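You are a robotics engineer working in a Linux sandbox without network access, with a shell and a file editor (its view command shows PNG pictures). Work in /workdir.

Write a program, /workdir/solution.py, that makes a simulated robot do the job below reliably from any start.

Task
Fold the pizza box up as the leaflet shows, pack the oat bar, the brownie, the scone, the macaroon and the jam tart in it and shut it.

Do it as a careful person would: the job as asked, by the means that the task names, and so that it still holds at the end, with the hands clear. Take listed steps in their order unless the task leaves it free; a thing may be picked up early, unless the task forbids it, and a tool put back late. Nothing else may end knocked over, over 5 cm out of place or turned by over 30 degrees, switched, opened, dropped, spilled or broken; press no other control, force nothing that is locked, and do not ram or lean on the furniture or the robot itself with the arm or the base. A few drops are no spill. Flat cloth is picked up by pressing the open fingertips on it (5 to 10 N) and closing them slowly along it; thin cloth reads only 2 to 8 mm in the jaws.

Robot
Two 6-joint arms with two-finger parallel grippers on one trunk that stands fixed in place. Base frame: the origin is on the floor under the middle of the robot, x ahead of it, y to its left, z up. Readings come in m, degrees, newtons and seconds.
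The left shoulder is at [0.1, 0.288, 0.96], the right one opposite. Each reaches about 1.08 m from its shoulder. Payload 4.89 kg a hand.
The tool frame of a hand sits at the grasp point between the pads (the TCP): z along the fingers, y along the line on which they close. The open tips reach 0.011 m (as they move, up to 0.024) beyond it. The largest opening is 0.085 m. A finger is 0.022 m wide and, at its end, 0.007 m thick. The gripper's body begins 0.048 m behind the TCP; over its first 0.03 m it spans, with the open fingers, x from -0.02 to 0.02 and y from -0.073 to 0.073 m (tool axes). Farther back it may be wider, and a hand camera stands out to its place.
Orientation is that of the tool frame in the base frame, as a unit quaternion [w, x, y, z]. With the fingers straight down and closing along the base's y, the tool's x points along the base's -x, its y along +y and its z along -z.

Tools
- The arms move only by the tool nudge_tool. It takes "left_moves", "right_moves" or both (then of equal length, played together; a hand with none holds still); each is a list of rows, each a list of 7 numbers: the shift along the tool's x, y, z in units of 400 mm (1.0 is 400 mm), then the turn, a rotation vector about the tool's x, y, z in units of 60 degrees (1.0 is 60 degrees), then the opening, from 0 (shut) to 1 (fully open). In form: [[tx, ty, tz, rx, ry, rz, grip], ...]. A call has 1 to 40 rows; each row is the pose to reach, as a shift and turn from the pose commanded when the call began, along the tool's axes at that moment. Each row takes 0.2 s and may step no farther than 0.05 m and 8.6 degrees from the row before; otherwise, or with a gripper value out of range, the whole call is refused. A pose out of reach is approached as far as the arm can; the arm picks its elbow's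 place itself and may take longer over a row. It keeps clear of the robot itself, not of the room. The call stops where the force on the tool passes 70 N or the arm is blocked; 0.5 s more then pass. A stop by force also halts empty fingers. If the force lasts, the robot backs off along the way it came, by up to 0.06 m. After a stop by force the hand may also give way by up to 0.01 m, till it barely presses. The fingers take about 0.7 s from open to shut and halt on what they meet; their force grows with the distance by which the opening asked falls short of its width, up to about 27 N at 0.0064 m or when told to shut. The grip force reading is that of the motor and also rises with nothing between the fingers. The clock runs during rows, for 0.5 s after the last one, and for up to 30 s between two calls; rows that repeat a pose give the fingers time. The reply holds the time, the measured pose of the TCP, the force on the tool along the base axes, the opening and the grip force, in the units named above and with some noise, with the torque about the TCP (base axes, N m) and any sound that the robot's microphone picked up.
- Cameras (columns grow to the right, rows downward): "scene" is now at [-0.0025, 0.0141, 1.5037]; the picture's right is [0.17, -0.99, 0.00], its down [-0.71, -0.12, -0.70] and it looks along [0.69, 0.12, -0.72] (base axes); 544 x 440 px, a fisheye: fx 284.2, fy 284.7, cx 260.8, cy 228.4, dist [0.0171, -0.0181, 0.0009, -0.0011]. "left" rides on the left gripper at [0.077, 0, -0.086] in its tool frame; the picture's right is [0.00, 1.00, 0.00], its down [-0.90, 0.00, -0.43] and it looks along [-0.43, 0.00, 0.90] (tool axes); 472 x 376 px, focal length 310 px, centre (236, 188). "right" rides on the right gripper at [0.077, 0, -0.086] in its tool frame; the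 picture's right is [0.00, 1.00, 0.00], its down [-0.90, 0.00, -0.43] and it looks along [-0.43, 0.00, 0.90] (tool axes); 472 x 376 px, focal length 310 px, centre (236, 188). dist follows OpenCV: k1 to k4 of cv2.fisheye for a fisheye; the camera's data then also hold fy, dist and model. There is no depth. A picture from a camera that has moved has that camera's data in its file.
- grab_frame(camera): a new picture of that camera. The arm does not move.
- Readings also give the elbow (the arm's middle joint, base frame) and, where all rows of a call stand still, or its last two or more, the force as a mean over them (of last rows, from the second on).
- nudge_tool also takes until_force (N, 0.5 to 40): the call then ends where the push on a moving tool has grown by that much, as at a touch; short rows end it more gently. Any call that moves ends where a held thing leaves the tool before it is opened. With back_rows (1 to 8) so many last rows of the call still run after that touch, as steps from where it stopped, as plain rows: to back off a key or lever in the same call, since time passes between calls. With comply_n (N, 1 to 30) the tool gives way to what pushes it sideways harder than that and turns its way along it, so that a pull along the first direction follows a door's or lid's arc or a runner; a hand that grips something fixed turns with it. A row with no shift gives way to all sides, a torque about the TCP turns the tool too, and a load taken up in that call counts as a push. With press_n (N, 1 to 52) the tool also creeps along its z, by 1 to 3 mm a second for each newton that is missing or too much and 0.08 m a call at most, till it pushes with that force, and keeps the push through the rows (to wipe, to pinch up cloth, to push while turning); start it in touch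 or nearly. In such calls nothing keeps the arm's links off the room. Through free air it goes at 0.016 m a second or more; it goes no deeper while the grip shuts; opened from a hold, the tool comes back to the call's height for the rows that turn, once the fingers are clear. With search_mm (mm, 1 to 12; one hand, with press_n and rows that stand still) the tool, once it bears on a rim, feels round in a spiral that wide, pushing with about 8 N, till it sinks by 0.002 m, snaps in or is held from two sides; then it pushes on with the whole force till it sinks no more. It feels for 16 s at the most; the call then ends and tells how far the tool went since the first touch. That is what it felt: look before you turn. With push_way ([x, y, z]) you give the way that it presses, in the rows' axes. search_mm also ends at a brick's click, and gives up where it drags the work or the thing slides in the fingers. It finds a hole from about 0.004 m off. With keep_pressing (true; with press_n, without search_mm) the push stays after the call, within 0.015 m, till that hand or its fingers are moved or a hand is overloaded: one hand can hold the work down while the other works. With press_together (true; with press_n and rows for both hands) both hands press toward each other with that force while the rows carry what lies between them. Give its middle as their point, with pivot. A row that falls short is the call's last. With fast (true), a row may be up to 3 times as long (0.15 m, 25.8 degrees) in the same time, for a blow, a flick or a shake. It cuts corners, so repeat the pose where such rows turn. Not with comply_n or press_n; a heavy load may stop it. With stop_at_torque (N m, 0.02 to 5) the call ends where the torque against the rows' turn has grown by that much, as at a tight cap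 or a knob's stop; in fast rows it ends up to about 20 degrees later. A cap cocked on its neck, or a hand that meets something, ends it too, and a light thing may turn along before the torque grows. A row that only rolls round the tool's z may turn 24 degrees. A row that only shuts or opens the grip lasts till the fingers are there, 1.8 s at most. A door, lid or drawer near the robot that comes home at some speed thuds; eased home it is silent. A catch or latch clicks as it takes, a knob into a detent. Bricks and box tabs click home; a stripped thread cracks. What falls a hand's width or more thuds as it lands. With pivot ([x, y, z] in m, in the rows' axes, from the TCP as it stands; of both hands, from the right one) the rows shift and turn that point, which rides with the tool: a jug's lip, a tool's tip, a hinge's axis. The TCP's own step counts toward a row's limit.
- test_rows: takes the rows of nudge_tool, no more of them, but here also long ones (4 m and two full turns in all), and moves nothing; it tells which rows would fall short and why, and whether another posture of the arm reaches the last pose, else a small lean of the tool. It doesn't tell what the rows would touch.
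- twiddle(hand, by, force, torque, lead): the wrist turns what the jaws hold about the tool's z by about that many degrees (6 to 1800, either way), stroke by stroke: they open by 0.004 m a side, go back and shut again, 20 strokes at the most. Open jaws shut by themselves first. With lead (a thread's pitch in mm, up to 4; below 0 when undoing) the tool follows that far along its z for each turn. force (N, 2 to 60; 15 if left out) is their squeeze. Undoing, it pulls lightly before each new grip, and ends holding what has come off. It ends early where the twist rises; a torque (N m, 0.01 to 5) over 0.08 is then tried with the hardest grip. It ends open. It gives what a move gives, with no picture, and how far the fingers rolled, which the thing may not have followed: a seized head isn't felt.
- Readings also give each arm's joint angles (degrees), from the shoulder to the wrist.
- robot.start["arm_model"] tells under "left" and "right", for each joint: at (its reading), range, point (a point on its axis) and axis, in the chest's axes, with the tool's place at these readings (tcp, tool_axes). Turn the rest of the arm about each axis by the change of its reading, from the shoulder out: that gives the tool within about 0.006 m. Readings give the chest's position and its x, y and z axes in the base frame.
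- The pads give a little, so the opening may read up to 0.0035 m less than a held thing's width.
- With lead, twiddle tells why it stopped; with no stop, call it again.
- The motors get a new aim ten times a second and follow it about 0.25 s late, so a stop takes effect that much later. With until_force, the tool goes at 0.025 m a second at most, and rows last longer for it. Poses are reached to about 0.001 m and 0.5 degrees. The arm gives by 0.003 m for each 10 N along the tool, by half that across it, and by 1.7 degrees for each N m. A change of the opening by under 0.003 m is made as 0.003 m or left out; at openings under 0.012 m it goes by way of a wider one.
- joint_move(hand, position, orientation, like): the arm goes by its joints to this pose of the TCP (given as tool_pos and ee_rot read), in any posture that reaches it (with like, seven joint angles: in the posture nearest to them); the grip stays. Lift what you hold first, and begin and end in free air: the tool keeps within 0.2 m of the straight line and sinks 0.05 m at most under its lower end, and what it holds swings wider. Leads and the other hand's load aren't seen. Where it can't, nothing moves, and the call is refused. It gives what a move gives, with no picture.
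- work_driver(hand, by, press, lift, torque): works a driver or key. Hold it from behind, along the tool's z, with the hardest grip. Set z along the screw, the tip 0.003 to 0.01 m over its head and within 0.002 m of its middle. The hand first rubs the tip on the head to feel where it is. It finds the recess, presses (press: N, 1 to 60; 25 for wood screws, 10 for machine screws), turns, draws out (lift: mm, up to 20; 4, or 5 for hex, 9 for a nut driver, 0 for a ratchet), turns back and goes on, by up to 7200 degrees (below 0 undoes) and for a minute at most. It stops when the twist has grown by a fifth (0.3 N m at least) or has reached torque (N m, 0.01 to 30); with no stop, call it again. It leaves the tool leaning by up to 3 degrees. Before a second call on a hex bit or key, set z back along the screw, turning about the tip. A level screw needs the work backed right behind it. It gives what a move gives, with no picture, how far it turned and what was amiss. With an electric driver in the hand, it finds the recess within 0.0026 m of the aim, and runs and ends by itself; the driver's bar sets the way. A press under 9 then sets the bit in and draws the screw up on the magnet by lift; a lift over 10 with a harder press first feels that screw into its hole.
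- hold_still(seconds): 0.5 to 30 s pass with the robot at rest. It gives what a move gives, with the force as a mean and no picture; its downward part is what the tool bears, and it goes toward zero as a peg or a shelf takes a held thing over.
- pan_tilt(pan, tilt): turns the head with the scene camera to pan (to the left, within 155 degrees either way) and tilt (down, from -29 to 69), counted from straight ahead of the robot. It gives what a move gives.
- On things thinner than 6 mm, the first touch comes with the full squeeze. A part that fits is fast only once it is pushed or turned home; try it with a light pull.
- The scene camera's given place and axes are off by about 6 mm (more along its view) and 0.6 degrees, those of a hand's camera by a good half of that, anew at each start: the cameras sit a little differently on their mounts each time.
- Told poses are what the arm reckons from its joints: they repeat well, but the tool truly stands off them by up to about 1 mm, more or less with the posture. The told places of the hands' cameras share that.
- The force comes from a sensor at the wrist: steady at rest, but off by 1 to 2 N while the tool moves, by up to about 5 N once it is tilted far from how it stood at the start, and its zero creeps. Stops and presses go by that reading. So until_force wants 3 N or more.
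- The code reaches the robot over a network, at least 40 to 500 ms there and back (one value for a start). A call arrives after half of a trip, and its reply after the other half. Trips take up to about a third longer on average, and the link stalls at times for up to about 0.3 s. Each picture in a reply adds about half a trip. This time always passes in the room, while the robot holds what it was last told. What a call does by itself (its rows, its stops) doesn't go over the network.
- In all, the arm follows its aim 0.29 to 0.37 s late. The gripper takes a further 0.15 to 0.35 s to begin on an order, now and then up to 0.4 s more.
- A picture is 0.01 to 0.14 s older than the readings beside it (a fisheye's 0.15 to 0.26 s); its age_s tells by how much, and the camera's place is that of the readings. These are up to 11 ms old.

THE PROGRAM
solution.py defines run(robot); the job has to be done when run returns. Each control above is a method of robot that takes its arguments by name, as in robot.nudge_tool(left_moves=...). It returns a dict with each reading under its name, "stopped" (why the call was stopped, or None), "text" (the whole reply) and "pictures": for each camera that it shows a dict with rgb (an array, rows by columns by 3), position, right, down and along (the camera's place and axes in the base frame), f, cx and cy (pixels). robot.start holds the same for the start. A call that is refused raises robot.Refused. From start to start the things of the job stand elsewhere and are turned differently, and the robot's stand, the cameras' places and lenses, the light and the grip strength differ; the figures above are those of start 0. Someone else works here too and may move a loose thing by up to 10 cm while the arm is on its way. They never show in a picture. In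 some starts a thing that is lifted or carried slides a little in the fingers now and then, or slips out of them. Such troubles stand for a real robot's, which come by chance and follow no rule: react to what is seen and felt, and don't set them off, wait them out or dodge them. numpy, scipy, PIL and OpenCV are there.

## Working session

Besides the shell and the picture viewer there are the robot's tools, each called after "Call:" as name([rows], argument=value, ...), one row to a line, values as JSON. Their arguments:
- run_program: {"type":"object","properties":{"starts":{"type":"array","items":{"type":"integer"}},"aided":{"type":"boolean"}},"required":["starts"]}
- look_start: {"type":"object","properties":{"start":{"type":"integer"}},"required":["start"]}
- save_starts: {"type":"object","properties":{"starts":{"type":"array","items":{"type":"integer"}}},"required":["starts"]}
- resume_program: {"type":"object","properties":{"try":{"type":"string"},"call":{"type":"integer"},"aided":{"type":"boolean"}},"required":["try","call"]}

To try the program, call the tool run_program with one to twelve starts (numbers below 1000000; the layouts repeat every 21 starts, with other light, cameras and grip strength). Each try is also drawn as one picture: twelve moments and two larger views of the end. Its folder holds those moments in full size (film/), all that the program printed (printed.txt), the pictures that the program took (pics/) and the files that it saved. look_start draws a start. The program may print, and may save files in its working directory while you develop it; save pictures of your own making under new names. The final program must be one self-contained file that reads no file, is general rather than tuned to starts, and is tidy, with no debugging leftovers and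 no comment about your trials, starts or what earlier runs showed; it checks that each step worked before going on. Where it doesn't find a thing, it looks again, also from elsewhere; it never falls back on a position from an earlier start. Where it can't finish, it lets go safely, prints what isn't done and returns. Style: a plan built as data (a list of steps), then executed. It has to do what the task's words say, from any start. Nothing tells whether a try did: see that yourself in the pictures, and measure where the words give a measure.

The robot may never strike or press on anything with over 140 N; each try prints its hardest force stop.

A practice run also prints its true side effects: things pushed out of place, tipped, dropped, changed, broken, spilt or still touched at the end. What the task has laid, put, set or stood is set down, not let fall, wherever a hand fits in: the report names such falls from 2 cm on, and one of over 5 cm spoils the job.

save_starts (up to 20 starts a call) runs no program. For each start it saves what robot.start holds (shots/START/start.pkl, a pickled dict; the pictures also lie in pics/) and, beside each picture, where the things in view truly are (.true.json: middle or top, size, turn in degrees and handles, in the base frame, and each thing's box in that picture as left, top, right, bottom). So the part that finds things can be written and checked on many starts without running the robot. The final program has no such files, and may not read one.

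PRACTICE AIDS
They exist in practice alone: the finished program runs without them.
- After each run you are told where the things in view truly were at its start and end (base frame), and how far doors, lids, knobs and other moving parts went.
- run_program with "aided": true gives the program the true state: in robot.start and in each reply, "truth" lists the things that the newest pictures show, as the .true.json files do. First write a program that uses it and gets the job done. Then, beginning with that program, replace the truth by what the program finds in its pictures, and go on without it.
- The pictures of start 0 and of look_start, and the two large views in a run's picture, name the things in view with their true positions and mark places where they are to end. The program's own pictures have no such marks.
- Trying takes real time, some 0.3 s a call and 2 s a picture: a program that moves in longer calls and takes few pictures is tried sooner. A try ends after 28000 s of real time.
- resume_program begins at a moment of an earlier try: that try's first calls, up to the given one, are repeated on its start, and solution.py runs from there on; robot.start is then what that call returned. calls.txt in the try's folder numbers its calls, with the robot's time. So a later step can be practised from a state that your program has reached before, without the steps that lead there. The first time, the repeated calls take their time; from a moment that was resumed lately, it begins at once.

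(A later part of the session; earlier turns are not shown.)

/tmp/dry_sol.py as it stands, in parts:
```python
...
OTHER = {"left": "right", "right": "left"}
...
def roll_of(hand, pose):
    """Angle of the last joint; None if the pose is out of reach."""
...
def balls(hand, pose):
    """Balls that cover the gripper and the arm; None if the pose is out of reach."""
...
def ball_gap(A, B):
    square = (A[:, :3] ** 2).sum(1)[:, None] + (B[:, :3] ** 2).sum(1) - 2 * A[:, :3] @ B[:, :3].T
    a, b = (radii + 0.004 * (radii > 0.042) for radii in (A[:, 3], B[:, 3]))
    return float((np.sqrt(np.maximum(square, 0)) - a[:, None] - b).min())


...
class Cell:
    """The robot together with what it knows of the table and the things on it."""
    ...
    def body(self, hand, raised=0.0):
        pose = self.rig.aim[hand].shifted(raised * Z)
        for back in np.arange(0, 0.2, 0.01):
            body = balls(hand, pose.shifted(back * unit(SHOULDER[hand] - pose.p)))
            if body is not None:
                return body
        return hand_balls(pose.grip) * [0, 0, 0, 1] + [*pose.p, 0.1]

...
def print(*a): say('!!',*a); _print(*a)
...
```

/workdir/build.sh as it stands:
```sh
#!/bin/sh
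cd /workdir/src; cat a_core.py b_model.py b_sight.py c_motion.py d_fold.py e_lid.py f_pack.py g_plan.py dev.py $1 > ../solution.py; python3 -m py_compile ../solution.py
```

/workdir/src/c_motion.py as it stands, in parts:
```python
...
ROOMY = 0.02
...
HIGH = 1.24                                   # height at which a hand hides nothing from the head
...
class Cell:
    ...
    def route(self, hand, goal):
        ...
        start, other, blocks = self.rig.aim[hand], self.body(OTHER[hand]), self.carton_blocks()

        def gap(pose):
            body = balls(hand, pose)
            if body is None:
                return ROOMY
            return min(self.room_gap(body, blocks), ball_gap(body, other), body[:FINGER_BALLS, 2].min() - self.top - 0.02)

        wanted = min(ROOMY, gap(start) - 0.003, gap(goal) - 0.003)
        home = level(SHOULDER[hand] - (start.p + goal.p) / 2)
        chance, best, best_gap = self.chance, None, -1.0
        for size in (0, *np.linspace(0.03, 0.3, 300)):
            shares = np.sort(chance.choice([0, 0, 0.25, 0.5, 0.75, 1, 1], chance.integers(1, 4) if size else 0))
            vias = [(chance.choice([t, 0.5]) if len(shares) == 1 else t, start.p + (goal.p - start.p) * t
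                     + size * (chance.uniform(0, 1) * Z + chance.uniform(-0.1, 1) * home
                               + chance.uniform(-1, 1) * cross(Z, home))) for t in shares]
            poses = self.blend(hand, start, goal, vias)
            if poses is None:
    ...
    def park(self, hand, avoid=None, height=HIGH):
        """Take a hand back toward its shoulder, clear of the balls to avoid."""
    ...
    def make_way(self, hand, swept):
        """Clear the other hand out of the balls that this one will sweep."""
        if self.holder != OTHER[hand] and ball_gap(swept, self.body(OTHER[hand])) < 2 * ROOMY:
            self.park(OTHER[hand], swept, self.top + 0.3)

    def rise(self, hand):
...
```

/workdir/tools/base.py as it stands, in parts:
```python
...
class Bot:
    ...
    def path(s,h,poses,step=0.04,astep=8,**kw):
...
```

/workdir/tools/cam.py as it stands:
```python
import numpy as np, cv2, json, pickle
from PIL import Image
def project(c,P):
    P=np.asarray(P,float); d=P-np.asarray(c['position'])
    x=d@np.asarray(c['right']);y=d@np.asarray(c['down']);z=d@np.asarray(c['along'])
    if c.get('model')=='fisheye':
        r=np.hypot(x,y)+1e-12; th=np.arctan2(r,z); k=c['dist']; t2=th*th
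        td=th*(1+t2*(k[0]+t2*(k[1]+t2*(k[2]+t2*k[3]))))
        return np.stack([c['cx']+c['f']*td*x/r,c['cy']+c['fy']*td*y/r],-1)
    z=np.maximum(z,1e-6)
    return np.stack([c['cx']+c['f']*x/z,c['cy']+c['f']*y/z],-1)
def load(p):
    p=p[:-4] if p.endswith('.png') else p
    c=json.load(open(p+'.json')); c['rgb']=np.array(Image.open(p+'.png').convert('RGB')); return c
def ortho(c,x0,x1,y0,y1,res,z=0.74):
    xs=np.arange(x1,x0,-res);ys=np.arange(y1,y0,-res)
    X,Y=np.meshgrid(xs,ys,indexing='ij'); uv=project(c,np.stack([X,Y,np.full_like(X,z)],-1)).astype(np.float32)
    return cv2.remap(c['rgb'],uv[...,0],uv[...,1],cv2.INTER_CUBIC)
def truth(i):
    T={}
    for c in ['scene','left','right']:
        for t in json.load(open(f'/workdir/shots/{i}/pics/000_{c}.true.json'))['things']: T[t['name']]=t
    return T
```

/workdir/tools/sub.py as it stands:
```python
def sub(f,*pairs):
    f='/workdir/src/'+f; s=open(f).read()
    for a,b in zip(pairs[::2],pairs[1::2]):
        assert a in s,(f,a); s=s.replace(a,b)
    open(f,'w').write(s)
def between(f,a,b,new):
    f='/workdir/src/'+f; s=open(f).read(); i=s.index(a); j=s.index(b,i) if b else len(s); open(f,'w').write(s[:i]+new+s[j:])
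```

Call:
run_program(starts=[360,363,365,366], aided=true)

```text
start 360: the program ran to its end; ended at 133 s after 60 calls; force stops 0; side effects: none; picture: runs/064_start360/film.png
truly, at the start (base frame, m): pizza box middle [0.628, -0.379, 0.741], turned 150.0 degrees; oat bar middle [0.933, -0.173, 0.76], turned -137.0 degrees; pizza box inside top [0.627, -0.38, 0.743], turned 150.0 degrees; brownie middle [1.001, -0.1, 0.762], turned 143.0 degrees; scone middle [0.847, -0.145, 0.763], turned 157.0 degrees; macaroon middle [0.904, -0.078, 0.763], turned 47.0 degrees; jam tart middle [0.965, -0.015, 0.76], turned 47.0 degrees; pizza box right back ear middle [0.466, -0.426, 0.741], turned to 0.0 degrees (shut 90.0, open 0.0); pizza box right side middle [0.527, -0.321, 0.741], turned to 0.0 degrees (shut 90.0, open 0.0); pizza box back wall middle [0.567, -0.484, 0.741], turned to -0.0 degrees (shut 90.0, open 0.0); pizza box right lid wing middle [0.415, -0.535, 0.741], turned to 0.0 degrees (shut 90.0, open 0.0); pizza box right front ear middle [0.588, -0.215, 0.741], turned to -0.0 degrees (shut 90.0, open 0.0); pizza box lid middle [0.509, -0.585, 0.741], turned to 0.0 degrees (shut 90.0, open 0.0); pizza box front wall middle [0.689, -0.273, 0.741], turned to -0.0 degrees (shut 90.0, open 0.0); pizza box left back ear middle [0.668, -0.542, 0.741], turned to 0.0 degrees (shut 90.0, open 0.0); pizza box wall top middle [0.703, -0.249, 0.741], turned to -0.0 degrees (shut 90.0, open 0.0)
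truly, at the end (base frame, m): pizza box middle [0.628, -0.379, 0.741], turned 150.0 degrees; oat bar middle [0.914, -0.179, 0.76], turned -135.0 degrees; pizza box inside top [0.627, -0.38, 0.743], turned 150.0 degrees; brownie middle [1.001, -0.1, 0.762], turned 143.0 degrees; scone middle [0.847, -0.145, 0.763], turned 157.0 degrees; macaroon middle [0.904, -0.078, 0.763], turned 47.0 degrees; jam tart middle [0.965, -0.015, 0.76], turned 47.0 degrees; serving board middle [0.937, -0.108, 0.745], turned 137.0 degrees; pizza box inner wall middle [0.717, -0.225, 0.741], turned to -0.0 degrees (shut 90.0, open 0.0); pizza box left front ear middle [0.79, -0.331, 0.742], turned to 0.0 degrees (shut 90.0, open 0.0); pizza box wall top middle [0.703, -0.249, 0.741], turned to -0.0 degrees (shut 90.0, open 0.0); pizza box front wall middle [0.689, -0.273, 0.741], turned to -0.0 degrees (shut 90.0, open 0.0); pizza box right front ear middle [0.588, -0.215, 0.742], turned to 0.0 degrees (shut 90.0, open 0.0); pizza box left side middle [0.729, -0.437, 0.741], turned to 0.0 degrees (shut 90.0, open 0.0); leaflet middle [0.817, -0.581, 0.888], turned -135.0 degrees
truly, parts that move: pizza box right back ear turns from 90 (shut) to 0 (open) degrees: 0 at the start, 0 to 0 on the way, 0 at the end; pizza box right side turns from 90 (shut) to 0 (open) degrees: 0 at the start, 0 to 0 on the way, 0 at the end; pizza box back wall turns from 90 (shut) to 0 (open) degrees: -0 at the start, -0 to -0 on the way, 0 at the end; pizza box right lid wing turns from 90 (shut) to 0 (open) degrees: 0 at the start, 0 to 0 on the way, 0 at the end; pizza box right front ear turns from 90 (shut) to 0 (open) degrees: -0 at the start, -0 to -0 on the way, 0 at the end; pizza box lid turns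 from 90 (shut) to 0 (open) degrees: 0 at the start, 0 to 0 on the way, 0 at the end; pizza box front wall turns from 90 (shut) to 0 (open) degrees: -0 at the start, -0 to -0 on the way, -0 at the end; pizza box left back ear turns from 90 (shut) to 0 (open) degrees: 0 at the start, 0 to 0 on the way, 0 at the end
   truth brownie [[1.001, -0.1, 0.762], 143.0, 0]
stand_up brownie failed it is out of reach
seen Pastry(foot=array([ 1.00162105, -0.09980617,  0.74986324]), yaw=np.float64(52.0), on_edge=False)
   truth brownie [[1.001, -0.1, 0.762], 143.0, 0]
then Pastry(foot=array([ 1.00155435, -0.09968056,  0.74986324]), yaw=np.float64(53.0), on_edge=False)
   truth brownie [[1.001, -0.1, 0.762], 143.0, 0]
   truth oat bar [[0.933, -0.173, 0.76], -137.0, 0]
seen Pastry(foot=array([ 0.91445432, -0.1781821 ,  0.74986324]), yaw=np.float64(45.0), on_edge=False)
   truth oat bar [[0.914, -0.179, 0.76], -135.0, 0]
then Pastry(foot=array([ 0.91483571, -0.17861075,  0.74986324]), yaw=np.float64(45.0), on_edge=False)
   truth oat bar [[0.914, -0.179, 0.76], -135.0, 0]
The box is folded, packed and shut.

start 363: the program ran to its end; ended at 236 s after 89 calls; force stops 0; side effects: none; picture: runs/064_start363/film.png
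truly, at the start (base frame, m): pizza box middle [0.774, 0.055, 0.741], turned 178.0 degrees; oat bar middle [0.85, 0.407, 0.76], turned -146.0 degrees; pizza box inside top [0.774, 0.053, 0.743], turned 178.0 degrees; brownie middle [0.928, 0.47, 0.762], turned 134.0 degrees; scone middle [0.768, 0.449, 0.763], turned 148.0 degrees; macaroon middle [0.835, 0.506, 0.763], turned 38.0 degrees; jam tart middle [0.905, 0.559, 0.76], turned 38.0 degrees; pizza box right back ear middle [0.652, -0.061, 0.741], turned to 0.0 degrees (shut 90.0, open 0.0); pizza box right side middle [0.657, 0.06, 0.741], turned to 0.0 degrees (shut 90.0, open 0.0); pizza box right lid wing middle [0.657, -0.182, 0.741], turned to 0.0 degrees (shut 90.0, open 0.0); pizza box back wall middle [0.769, -0.067, 0.741], turned to -0.0 degrees (shut 90.0, open 0.0); pizza box right front ear middle [0.663, 0.182, 0.741], turned to -0.0 degrees (shut 90.0, open 0.0); pizza box lid middle [0.764, -0.183, 0.741], turned to 0.0 degrees (shut 90.0, open 0.0); pizza box front wall middle [0.779, 0.177, 0.741], turned to -0.0 degrees (shut 90.0, open 0.0); pizza box wall top middle [0.781, 0.205, 0.741], turned to -0.0 degrees (shut 90.0, open 0.0); pizza box left back ear middle [0.885, -0.071, 0.741], turned to 0.0 degrees (shut 90.0, open 0.0)
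truly, at the end (base frame, m): pizza box middle [0.774, 0.055, 0.741], turned 178.0 degrees; oat bar middle [0.876, 0.41, 0.76], turned 95.0 degrees; pizza box inside top [0.774, 0.053, 0.743], turned 178.0 degrees; brownie middle [0.958, 0.464, 0.762], turned -102.0 degrees; scone middle [0.768, 0.449, 0.763], turned 148.0 degrees; macaroon middle [0.835, 0.506, 0.763], turned 38.0 degrees; jam tart middle [0.905, 0.559, 0.76], turned 38.0 degrees; serving board middle [0.863, 0.471, 0.745], turned 128.0 degrees; pizza box inner wall middle [0.782, 0.233, 0.741], turned to -0.0 degrees (shut 90.0, open 0.0); pizza box wall top middle [0.781, 0.205, 0.741], turned to -0.0 degrees (shut 90.0, open 0.0); pizza box front wall middle [0.779, 0.177, 0.741], turned to 0.0 degrees (shut 90.0, open 0.0); pizza box left front ear middle [0.896, 0.172, 0.742], turned to 0.0 degrees (shut 90.0, open 0.0); pizza box right front ear middle [0.663, 0.182, 0.742], turned to 0.0 degrees (shut 90.0, open 0.0); leaflet middle [0.984, 0.08, 0.888], turned -90.0 degrees; pizza box right lid wing middle [0.657, -0.182, 0.742], turned to 0.0 degrees (shut 90.0, open 0.0); pizza box left side middle [0.891, 0.05, 0.741], turned to 0.0 degrees (shut 90.0, open 0.0)
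truly, parts that move: pizza box right back ear turns from 90 (shut) to 0 (open) degrees: 0 at the start, 0 to 0 on the way, 0 at the end; pizza box right side turns from 90 (shut) to 0 (open) degrees: 0 at the start, 0 to 0 on the way, 0 at the end; pizza box right lid wing turns from 90 (shut) to 0 (open) degrees: 0 at the start, 0 to 0 on the way, 0 at the end; pizza box back wall turns from 90 (shut) to 0 (open) degrees: -0 at the start, -0 to -0 on the way, 0 at the end; pizza box right front ear turns from 90 (shut) to 0 (open) degrees: -0 at the start, -0 to -0 on the way, 0 at the end; pizza box lid turns from 90 (shut) to 0 (open) degrees: 0 at the start, 0 to 0 on the way, 0 at the end; pizza box front wall turns from 90 (shut) to 0 (open) degrees: -0 at the start, -0 to -0 on the way, 0 at the end; pizza box wall top turns from 90 (shut) to 0 (open) degrees: -0 at the start, -0 to -0 on the way, -0 at the end
   truth brownie [[0.928, 0.47, 0.762], 134.0, 0]
seen Pastry(foot=array([0.92451701, 0.4741143 , 0.7500643 ]), yaw=np.float64(82.0), on_edge=True)
   truth brownie [[0.923, 0.471, 0.773], -102.0, 90]
then Pastry(foot=array([0.95901913, 0.46457613, 0.7500643 ]), yaw=np.float64(80.0), on_edge=False)
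   truth brownie [[0.958, 0.464, 0.762], -102.0, 0]
   truth oat bar [[0.85, 0.407, 0.76], -146.0, 0]
seen Pastry(foot=array([0.84622215, 0.4070323 , 0.7500643 ]), yaw=np.float64(95.0), on_edge=True)
   truth oat bar [[0.846, 0.407, 0.768], 95.0, 90]
then Pastry(foot=array([0.875952  , 0.40944137, 0.7500643 ]), yaw=np.float64(95.0), on_edge=False)
   truth oat bar [[0.876, 0.41, 0.76], 95.0, 0]
The box is folded, packed and shut.

start 365: the program ran to its end; ended at 177 s after 68 calls; force stops 0; side effects: none; picture: runs/064_start365/film.png
truly, at the start (base frame, m): pizza box middle [0.749, 0.086, 0.741], turned -174.0 degrees; oat bar middle [0.867, 0.519, 0.76], turned 44.0 degrees; pizza box inside top [0.75, 0.085, 0.743], turned -174.0 degrees; brownie middle [0.8, 0.444, 0.762], turned -36.0 degrees; scone middle [0.954, 0.492, 0.763], turned -22.0 degrees; macaroon middle [0.898, 0.424, 0.763], turned -132.0 degrees; jam tart middle [0.837, 0.36, 0.76], turned -132.0 degrees; pizza box right back ear middle [0.645, -0.046, 0.741], turned to 0.0 degrees (shut 90.0, open 0.0); pizza box right lid wing middle [0.667, -0.164, 0.741], turned to 0.0 degrees (shut 90.0, open 0.0); pizza box right side middle [0.633, 0.075, 0.741], turned to 0.0 degrees (shut 90.0, open 0.0); pizza box back wall middle [0.761, -0.035, 0.741], turned to -0.0 degrees (shut 90.0, open 0.0); pizza box lid middle [0.772, -0.151, 0.741], turned to 0.0 degrees (shut 90.0, open 0.0); pizza box right front ear middle [0.622, 0.197, 0.741], turned to -0.0 degrees (shut 90.0, open 0.0); pizza box inner wall middle [0.732, 0.264, 0.741], turned to 0.0 degrees (shut 90.0, open 0.0); pizza box lid flap middle [0.783, -0.262, 0.741], turned to 0.0 degrees (shut 90.0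, open 0.0); pizza box wall top middle [0.735, 0.236, 0.741], turned to -0.0 degrees (shut 90.0, open 0.0)
truly, at the end (base frame, m): pizza box middle [0.749, 0.086, 0.741], turned -174.0 degrees; oat bar middle [0.867, 0.519, 0.76], turned 44.0 degrees; pizza box inside top [0.75, 0.085, 0.743], turned -174.0 degrees; brownie middle [0.76, 0.45, 0.762], turned 175.0 degrees; scone middle [0.954, 0.492, 0.763], turned -22.0 degrees; macaroon middle [0.898, 0.424, 0.763], turned -132.0 degrees; jam tart middle [0.837, 0.36, 0.76], turned -132.0 degrees; serving board middle [0.865, 0.453, 0.745], turned -42.0 degrees; pizza box inner wall middle [0.732, 0.264, 0.741], turned to -0.0 degrees (shut 90.0, open 0.0); pizza box left front ear middle [0.854, 0.219, 0.742], turned to 0.0 degrees (shut 90.0, open 0.0); pizza box wall top middle [0.735, 0.236, 0.741], turned to -0.0 degrees (shut 90.0, open 0.0); pizza box front wall middle [0.738, 0.208, 0.741], turned to -0.0 degrees (shut 90.0, open 0.0); pizza box right front ear middle [0.622, 0.197, 0.742], turned to 0.0 degrees (shut 90.0, open 0.0)
truly, parts that move: pizza box right back ear turns from 90 (shut) to 0 (open) degrees: 0 at the start, 0 to 0 on the way, 0 at the end; pizza box right lid wing turns from 90 (shut) to 0 (open) degrees: 0 at the start, 0 to 0 on the way, 0 at the end; pizza box right side turns from 90 (shut) to 0 (open) degrees: 0 at the start, 0 to 0 on the way, 0 at the end; pizza box back wall turns from 90 (shut) to 0 (open) degrees: -0 at the start, -0 to -0 on the way, 0 at the end; pizza box lid turns from 90 (shut) to 0 (open) degrees: 0 at the start, 0 to 0 on the way, 0 at the end; pizza box right front ear turns from 90 (shut) to 0 (open) degrees: -0 at the start, -0 to -0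 on the way, 0 at the end; pizza box inner wall turns from 90 (shut) to 0 (open) degrees: 0 at the start, 0 to 0 on the way, -0 at the end; pizza box lid flap turns from 90 (shut) to 0 (open) degrees: 0 at the start, 0 to 0 on the way, 0 at the end
   truth brownie [[0.8, 0.444, 0.762], -36.0, 0]
seen Pastry(foot=array([0.79529173, 0.44920499, 0.74996376]), yaw=np.float64(83.0), on_edge=True)
   truth brownie [[0.795, 0.447, 0.773], -176.0, 90]
then Pastry(foot=array([0.76019954, 0.44829526, 0.74996376]), yaw=np.float64(84.0), on_edge=False)
   truth brownie [[0.76, 0.45, 0.762], 175.0, 180]
   truth oat bar [[0.867, 0.519, 0.76], 44.0, 0]
stand_up oat bar failed it is out of reach
seen Pastry(foot=array([0.86555631, 0.51845923, 0.74996376]), yaw=np.float64(45.0), on_edge=False)
   truth oat bar [[0.867, 0.519, 0.76], 44.0, 0]
then Pastry(foot=array([0.86617429, 0.51892634, 0.74996376]), yaw=np.float64(44.0), on_edge=False)
   truth oat bar [[0.867, 0.519, 0.76], 44.0, 0]
The box is folded, packed and shut.

start 366: the program ran to its end; ended at 164 s after 68 calls; force stops 0; side effects: none; picture: runs/064_start366/film.png
truly, at the start (base frame, m): pizza box middle [0.778, 0.022, 0.741], turned 168.0 degrees; oat bar middle [0.845, 0.451, 0.76], turned 59.0 degrees; pizza box inside top [0.778, 0.02, 0.743], turned 168.0 degrees; brownie middle [0.799, 0.362, 0.762], turned -21.0 degrees; scone middle [0.936, 0.448, 0.763], turned -7.0 degrees; macaroon middle [0.899, 0.368, 0.763], turned -117.0 degrees; jam tart middle [0.857, 0.29, 0.76], turned -117.0 degrees; pizza box right back ear middle [0.639, -0.073, 0.741], turned to 0.0 degrees (shut 90.0, open 0.0); pizza box right side middle [0.664, 0.046, 0.741], turned to 0.0 degrees (shut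 90.0, open 0.0); pizza box right lid wing middle [0.623, -0.193, 0.741], turned to 0.0 degrees (shut 90.0, open 0.0); pizza box back wall middle [0.753, -0.098, 0.741], turned to -0.0 degrees (shut 90.0, open 0.0); pizza box lid middle [0.728, -0.211, 0.741], turned to 0.0 degrees (shut 90.0, open 0.0); pizza box right front ear middle [0.69, 0.166, 0.741], turned to -0.0 degrees (shut 90.0, open 0.0); pizza box lid flap middle [0.705, -0.321, 0.741], turned to 0.0 degrees (shut 90.0, open 0.0); pizza box front wall middle [0.803, 0.141, 0.741], turned to -0.0 degrees (shut 90.0, open 0.0); pizza box left back ear middle [0.867, -0.121, 0.741], turned to 0.0 degrees (shut 90.0, open 0.0)
truly, at the end (base frame, m): pizza box middle [0.778, 0.022, 0.741], turned 168.0 degrees; oat bar middle [0.845, 0.451, 0.76], turned 59.0 degrees; pizza box inside top [0.778, 0.02, 0.743], turned 168.0 degrees; brownie middle [0.796, 0.392, 0.762], turned -80.0 degrees; scone middle [0.936, 0.448, 0.763], turned -7.0 degrees; macaroon middle [0.899, 0.368, 0.763], turned -117.0 degrees; jam tart middle [0.857, 0.29, 0.76], turned -117.0 degrees; serving board middle [0.859, 0.388, 0.745], turned -27.0 degrees; pizza box inner wall middle [0.815, 0.196, 0.741], turned to -0.0 degrees (shut 90.0, open 0.0); pizza box wall top middle [0.809, 0.168, 0.741], turned to -0.0 degrees (shut 90.0, open 0.0); pizza box front wall middle [0.803, 0.141, 0.741], turned to 0.0 degrees (shut 90.0, open 0.0); pizza box right front ear middle [0.69, 0.166, 0.742], turned to 0.0 degrees (shut 90.0, open 0.0); pizza box left front ear middle [0.917, 0.117, 0.742], turned to 0.0 degrees (shut 90.0, open 0.0); pizza box lid flap middle [0.705, -0.321, 0.741], turned to 0.0 degrees (shut 90.0, open 0.0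); pizza box right lid wing middle [0.623, -0.193, 0.742], turned to 0.0 degrees (shut 90.0, open 0.0)
truly, parts that move: pizza box right back ear turns from 90 (shut) to 0 (open) degrees: 0 at the start, 0 to 0 on the way, 0 at the end; pizza box right side turns from 90 (shut) to 0 (open) degrees: 0 at the start, 0 to 0 on the way, 0 at the end; pizza box right lid wing turns from 90 (shut) to 0 (open) degrees: 0 at the start, 0 to 0 on the way, 0 at the end; pizza box back wall turns from 90 (shut) to 0 (open) degrees: -0 at the start, -0 to -0 on the way, 0 at the end; pizza box lid turns from 90 (shut) to 0 (open) degrees: 0 at the start, 0 to 0 on the way, 0 at the end; pizza box right front ear turns from 90 (shut) to 0 (open) degrees: -0 at the start, -0 to -0 on the way, 0 at the end; pizza box lid flap turns from 90 (shut) to 0 (open) degrees: 0 at the start, 0 to 0 on the way, 0 at the end; pizza box front wall turns from 90 (shut) to 0 (open) degrees: -0 at the start, -0 to -0 on the way, 0 at the end
   truth brownie [[0.799, 0.362, 0.762], -21.0, 0]
seen Pastry(foot=array([0.8000207 , 0.35757572, 0.74974319]), yaw=np.float64(13.0), on_edge=True)
   truth brownie [[0.801, 0.356, 0.773], 56.0, 90]
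then Pastry(foot=array([0.79586093, 0.39174987, 0.74974319]), yaw=np.float64(10.0), on_edge=False)
   truth brownie [[0.796, 0.392, 0.762], -80.0, 0]
   truth oat bar [[0.845, 0.451, 0.76], 59.0, 0]
stand_up oat bar failed it is out of reach
seen Pastry(foot=array([0.84395048, 0.45058354, 0.74974319]), yaw=np.float64(59.0), on_edge=False)
   truth oat bar [[0.845, 0.451, 0.76], 59.0, 0]
then Pastry(foot=array([0.84502526, 0.45107294, 0.74974319]), yaw=np.float64(59.0), on_edge=False)
   truth oat bar [[0.845, 0.451, 0.76], 59.0, 0]
The box is folded, packed and shut.
```

```bash
cd /workdir && ./build.sh; sleep 200; ps aux | grep m2.py | grep -v grep | wc -l; cat /tmp/m2a.txt /tmp/m2b.txt | cut -c1-200
```

```text
0
lid (-35, -0.04, 30, 0.04) (0, 24, 0, 1) 56 45 2520
0 ok sim 1119 calls 739 cpu 93 looks 39 weakest [(10, 57), (10, 65), (11, 62)]
lid (-35, -0.04, 30, 0.04) (0, 24, 0, 1) 74 45 3330
1 ok sim 1120 calls 735 cpu 66 looks 39 weakest [(5, 45), (7, 87), (8, 62)]
lid (-35, -0.04, 30, 0.04) (0, 24, 0, 1) 56 45 2520
2 ok sim 1129 calls 735 cpu 59 looks 39 weakest [(10, 65), (11, 62), (12, 57)]
lid (0, 0, -30, 0.04) (0, 24, 15, 1) 38 19 722
3 ok sim 1185 calls 765 cpu 37 looks 41 weakest [(3, 59), (4, 18), (7, 56)]
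lid (-35, -0.04, 30, 0.04) (0, 24, 0, 1) 71 45 3195
4 ok sim 1146 calls 739 cpu 62 looks 39 weakest [(10, 64), (11, 62), (12, 57)]
lid (-35, -0.04, 30, 0.04) (0, 24, 0, 1) 60 45 2700
5 ok sim 1133 calls 739 cpu 66 looks 39 weakest [(10, 65), (11, 63), (12, 57)]
lid (-35, -0.04, 30, 0.04) (0, 24, 0, 1) 25 45 1125
6 ok sim 1128 calls 735 cpu 60 looks 39 weakest [(7, 88), (8, 63), (11, 62)]
lid (-35, -0.04, 30, 0.04) (0, 24, 0, 1) 67 45 3015
7 ok sim 1096 calls 735 cpu 67 looks 39 weakest [(6, 72), (9, 58), (9, 64)]
lid (-35, -0.04, 30, 0.04) (0, 24, 0, 1) 66 45 2970
8 ok sim 1133 calls 737 cpu 67 looks 39 weakest [(10, 64), (11, 64), (12, 57)]
lid (-35, -0.04, 30, 0.04) (0, 24, 0, 1) 62 45 2790
9 ok sim 1119 calls 733 cpu 56 looks 39 weakest [(9, 65), (11, 65), (12, 48)]
lid (-35, -0.04, 30, 0.04) (0, 24, 0, 1) 56 45 2520
10 ok sim 1127 calls 737 cpu 54 looks 39 weakest [(6, 61), (8, 58), (8, 64)]
lid (-35, -0.04, 30, 0.04) (0, 24, 0, 1) 65 40 2600
11 ok sim 1144 calls 737 cpu 94 looks 39 weakest [(9, 66), (10, 56), (11, 58)]
lid (-35, -0.04, 30, 0.04) (0, 24, 0, 1) 48 45 2160
12 ok sim 1097 calls 726 cpu 62 looks 39 weakest [(7, 88), (8, 65), (8, 73)]
lid (-35, -0.04, 30, 0.04) (0, 24, 0, 1) 57 45 2565
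13 ok sim 1114 calls 735 cpu 63 looks 39 weakest [(6, 59), (9, 58), (9, 64)]
lid (0, 0, 30, 0.04) (-0.045, 24, 0, 1) 27 22 594
14 CLOSE ('arm', 'push the locked wall a', 'join<travel<travel') 0
14 CLOSE ('arm', 'push the locked wall a', 'park<make_way<alone') -2
14 ok sim 1242 calls 802 cpu 33 looks 41 weakest [(5, 14), (8, 56), (8, 56)]
lid (-35, -0.04, 30, 0.04) (0, 24, 0, 1) 73 45 3285
15 ok sim 1128 calls 739 cpu 59 looks 39 weakest [(10, 57), (10, 65), (11, 76)]
lid (0, 0, -30, 0.04) (0, 24, 15, 1) 34 19 646
16 ok sim 1160 calls 759 cpu 52 looks 41 weakest [(3, 59), (4, 60), (4, 16)]
lid (-35, -0.04, 30, 0.04) (0, 24, 0, 1) 62 45 2790
17 ok sim 1138 calls 739 cpu 63 looks 39 weakest [(10, 65), (11, 61), (12, 57)]
lid (-35, -0.04, 30, 0.04) (0, 24, 0, 1) 56 45 2520
18 ok sim 1145 calls 741 cpu 58 looks 39 weakest [(10, 65), (11, 61), (12, 57)]
lid (-35, -0.04, 30, 0.04) (0, 24, 0, 1) 73 45 3285
19 ok sim 1154 calls 741 cpu 68 looks 39 weakest [(10, 65), (11, 52), (11, 52)]
lid (0, 0, -30, 0.04) (0, 24, 15, 1) 37 19 703
20 ok sim 1149 calls 755 cpu 51 looks 41 weakest [(4, 12), (6, 97), (8, 59)]
```

```bash
cd /workdir && cat > /tmp/diag14.py <<'E'
_j=Cell.join; _p=Cell.park
def g(): return round(ball_gap(cell.body('left'),cell.body('right'))*1000)
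def j(s,h,goal):
    print('join',h,g(),s.rig.aim[h].p.round(3),'->',goal.p.round(3)); _j(s,h,goal); print('   after',g())
def p(s,h,*a,**k):
    print('park',h,g(),s.rig.aim[h].p.round(3)); r=_p(s,h,*a,**k); print('   after',r,g(),s.rig.aim[h].p.round(3)); return r
Cell.join=j; Cell.park=p
st.action(cell,*st.arguments)
E
FROM='push the locked' DIAG=/tmp/diag14.py python3 tools/m2.py 14
```

```text
park right 24 [ 0.596 -0.456  0.842]
   after True 148 [ 0.389 -0.61   1.04 ]
join left 148 [ 0.509 -0.371  0.873] -> [ 0.431 -0.458  0.949]
   after 0
park left 0 [ 0.431 -0.458  0.949]
   after True 344 [0.329 0.151 1.04 ]
join right 344 [ 0.389 -0.61   1.04 ] -> [ 0.563 -0.425  0.864]
   after 366
```

```bash
cd /workdir && python3 - <<'E'
import sys; sys.path.insert(0,'tools')
from sub import *
sub('c_motion.py',
'''        if self.holder != OTHER[hand] and ball_gap(swept, self.body(OTHER[hand])) < 2 * ROOMY:
            self.park(OTHER[hand], swept, self.top + 0.3)
''','''        for room, height in ((2 * ROOMY, self.top + 0.3), (ROOMY, HIGH)):
            if self.holder != OTHER[hand] and ball_gap(swept, self.body(OTHER[hand])) < room:
                self.park(OTHER[hand], swept, height)
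''',
'''        wanted = min(ROOMY, gap(start) - 0.003, gap(goal) - 0.003)
''','''        if roll_of(hand, goal) is None or ball_gap(balls(hand, goal), other) < 0.001:
            return None
        wanted = min(ROOMY, gap(start) - 0.003, gap(goal) - 0.003)
''')
E
./build.sh; FROM='push the locked' DIAG=/tmp/diag14.py python3 tools/m2.py 14; (JIT=1 python3 tools/m2.py 14 3 > /tmp/a.txt & JIT=2 python3 tools/m2.py 14 20 > /tmp/b.txt; wait; cat /tmp/a.txt /tmp/b.txt | cut -c1-200)
```

```text
park right 24 [ 0.596 -0.456  0.842]
   after True 148 [ 0.389 -0.61   1.04 ]
park right 148 [ 0.389 -0.61   1.04 ]
   after True 88 [ 0.44 -0.42  1.24]
join left 88 [ 0.509 -0.371  0.873] -> [ 0.431 -0.458  0.949]
   after 65
park left 65 [ 0.431 -0.458  0.949]
   after True 373 [0.329 0.151 1.04 ]
join right 373 [ 0.44 -0.42  1.24] -> [ 0.563 -0.425  0.864]
   after 366
lid (0, 0, 30, 0.04) (0, 24, 15, 1) 27 19 513
14 ok sim 1273 calls 807 cpu 47 looks 41 weakest [(5, 12), (8, 59), (9, 59)]
lid (0, 0, -30, 0.04) (0, 24, 15, 1) 35 19 665
3 ok sim 1141 calls 752 cpu 44 looks 41 weakest [(3, 59), (4, 18), (8, 57)]
lid (0, 0, 30, 0.04) (-0.045, 24, 0, 1) 25 22 550
14 ok sim 1230 calls 784 cpu 48 looks 40 weakest [(5, 16), (8, 59), (8, 59)]
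lid (0, 0, -30, 0.04) (0, 24, 15, 1) 37 19 703
20 ok sim 1180 calls 765 cpu 46 looks 41 weakest [(3, 56), (4, 12), (8, 57)]
```

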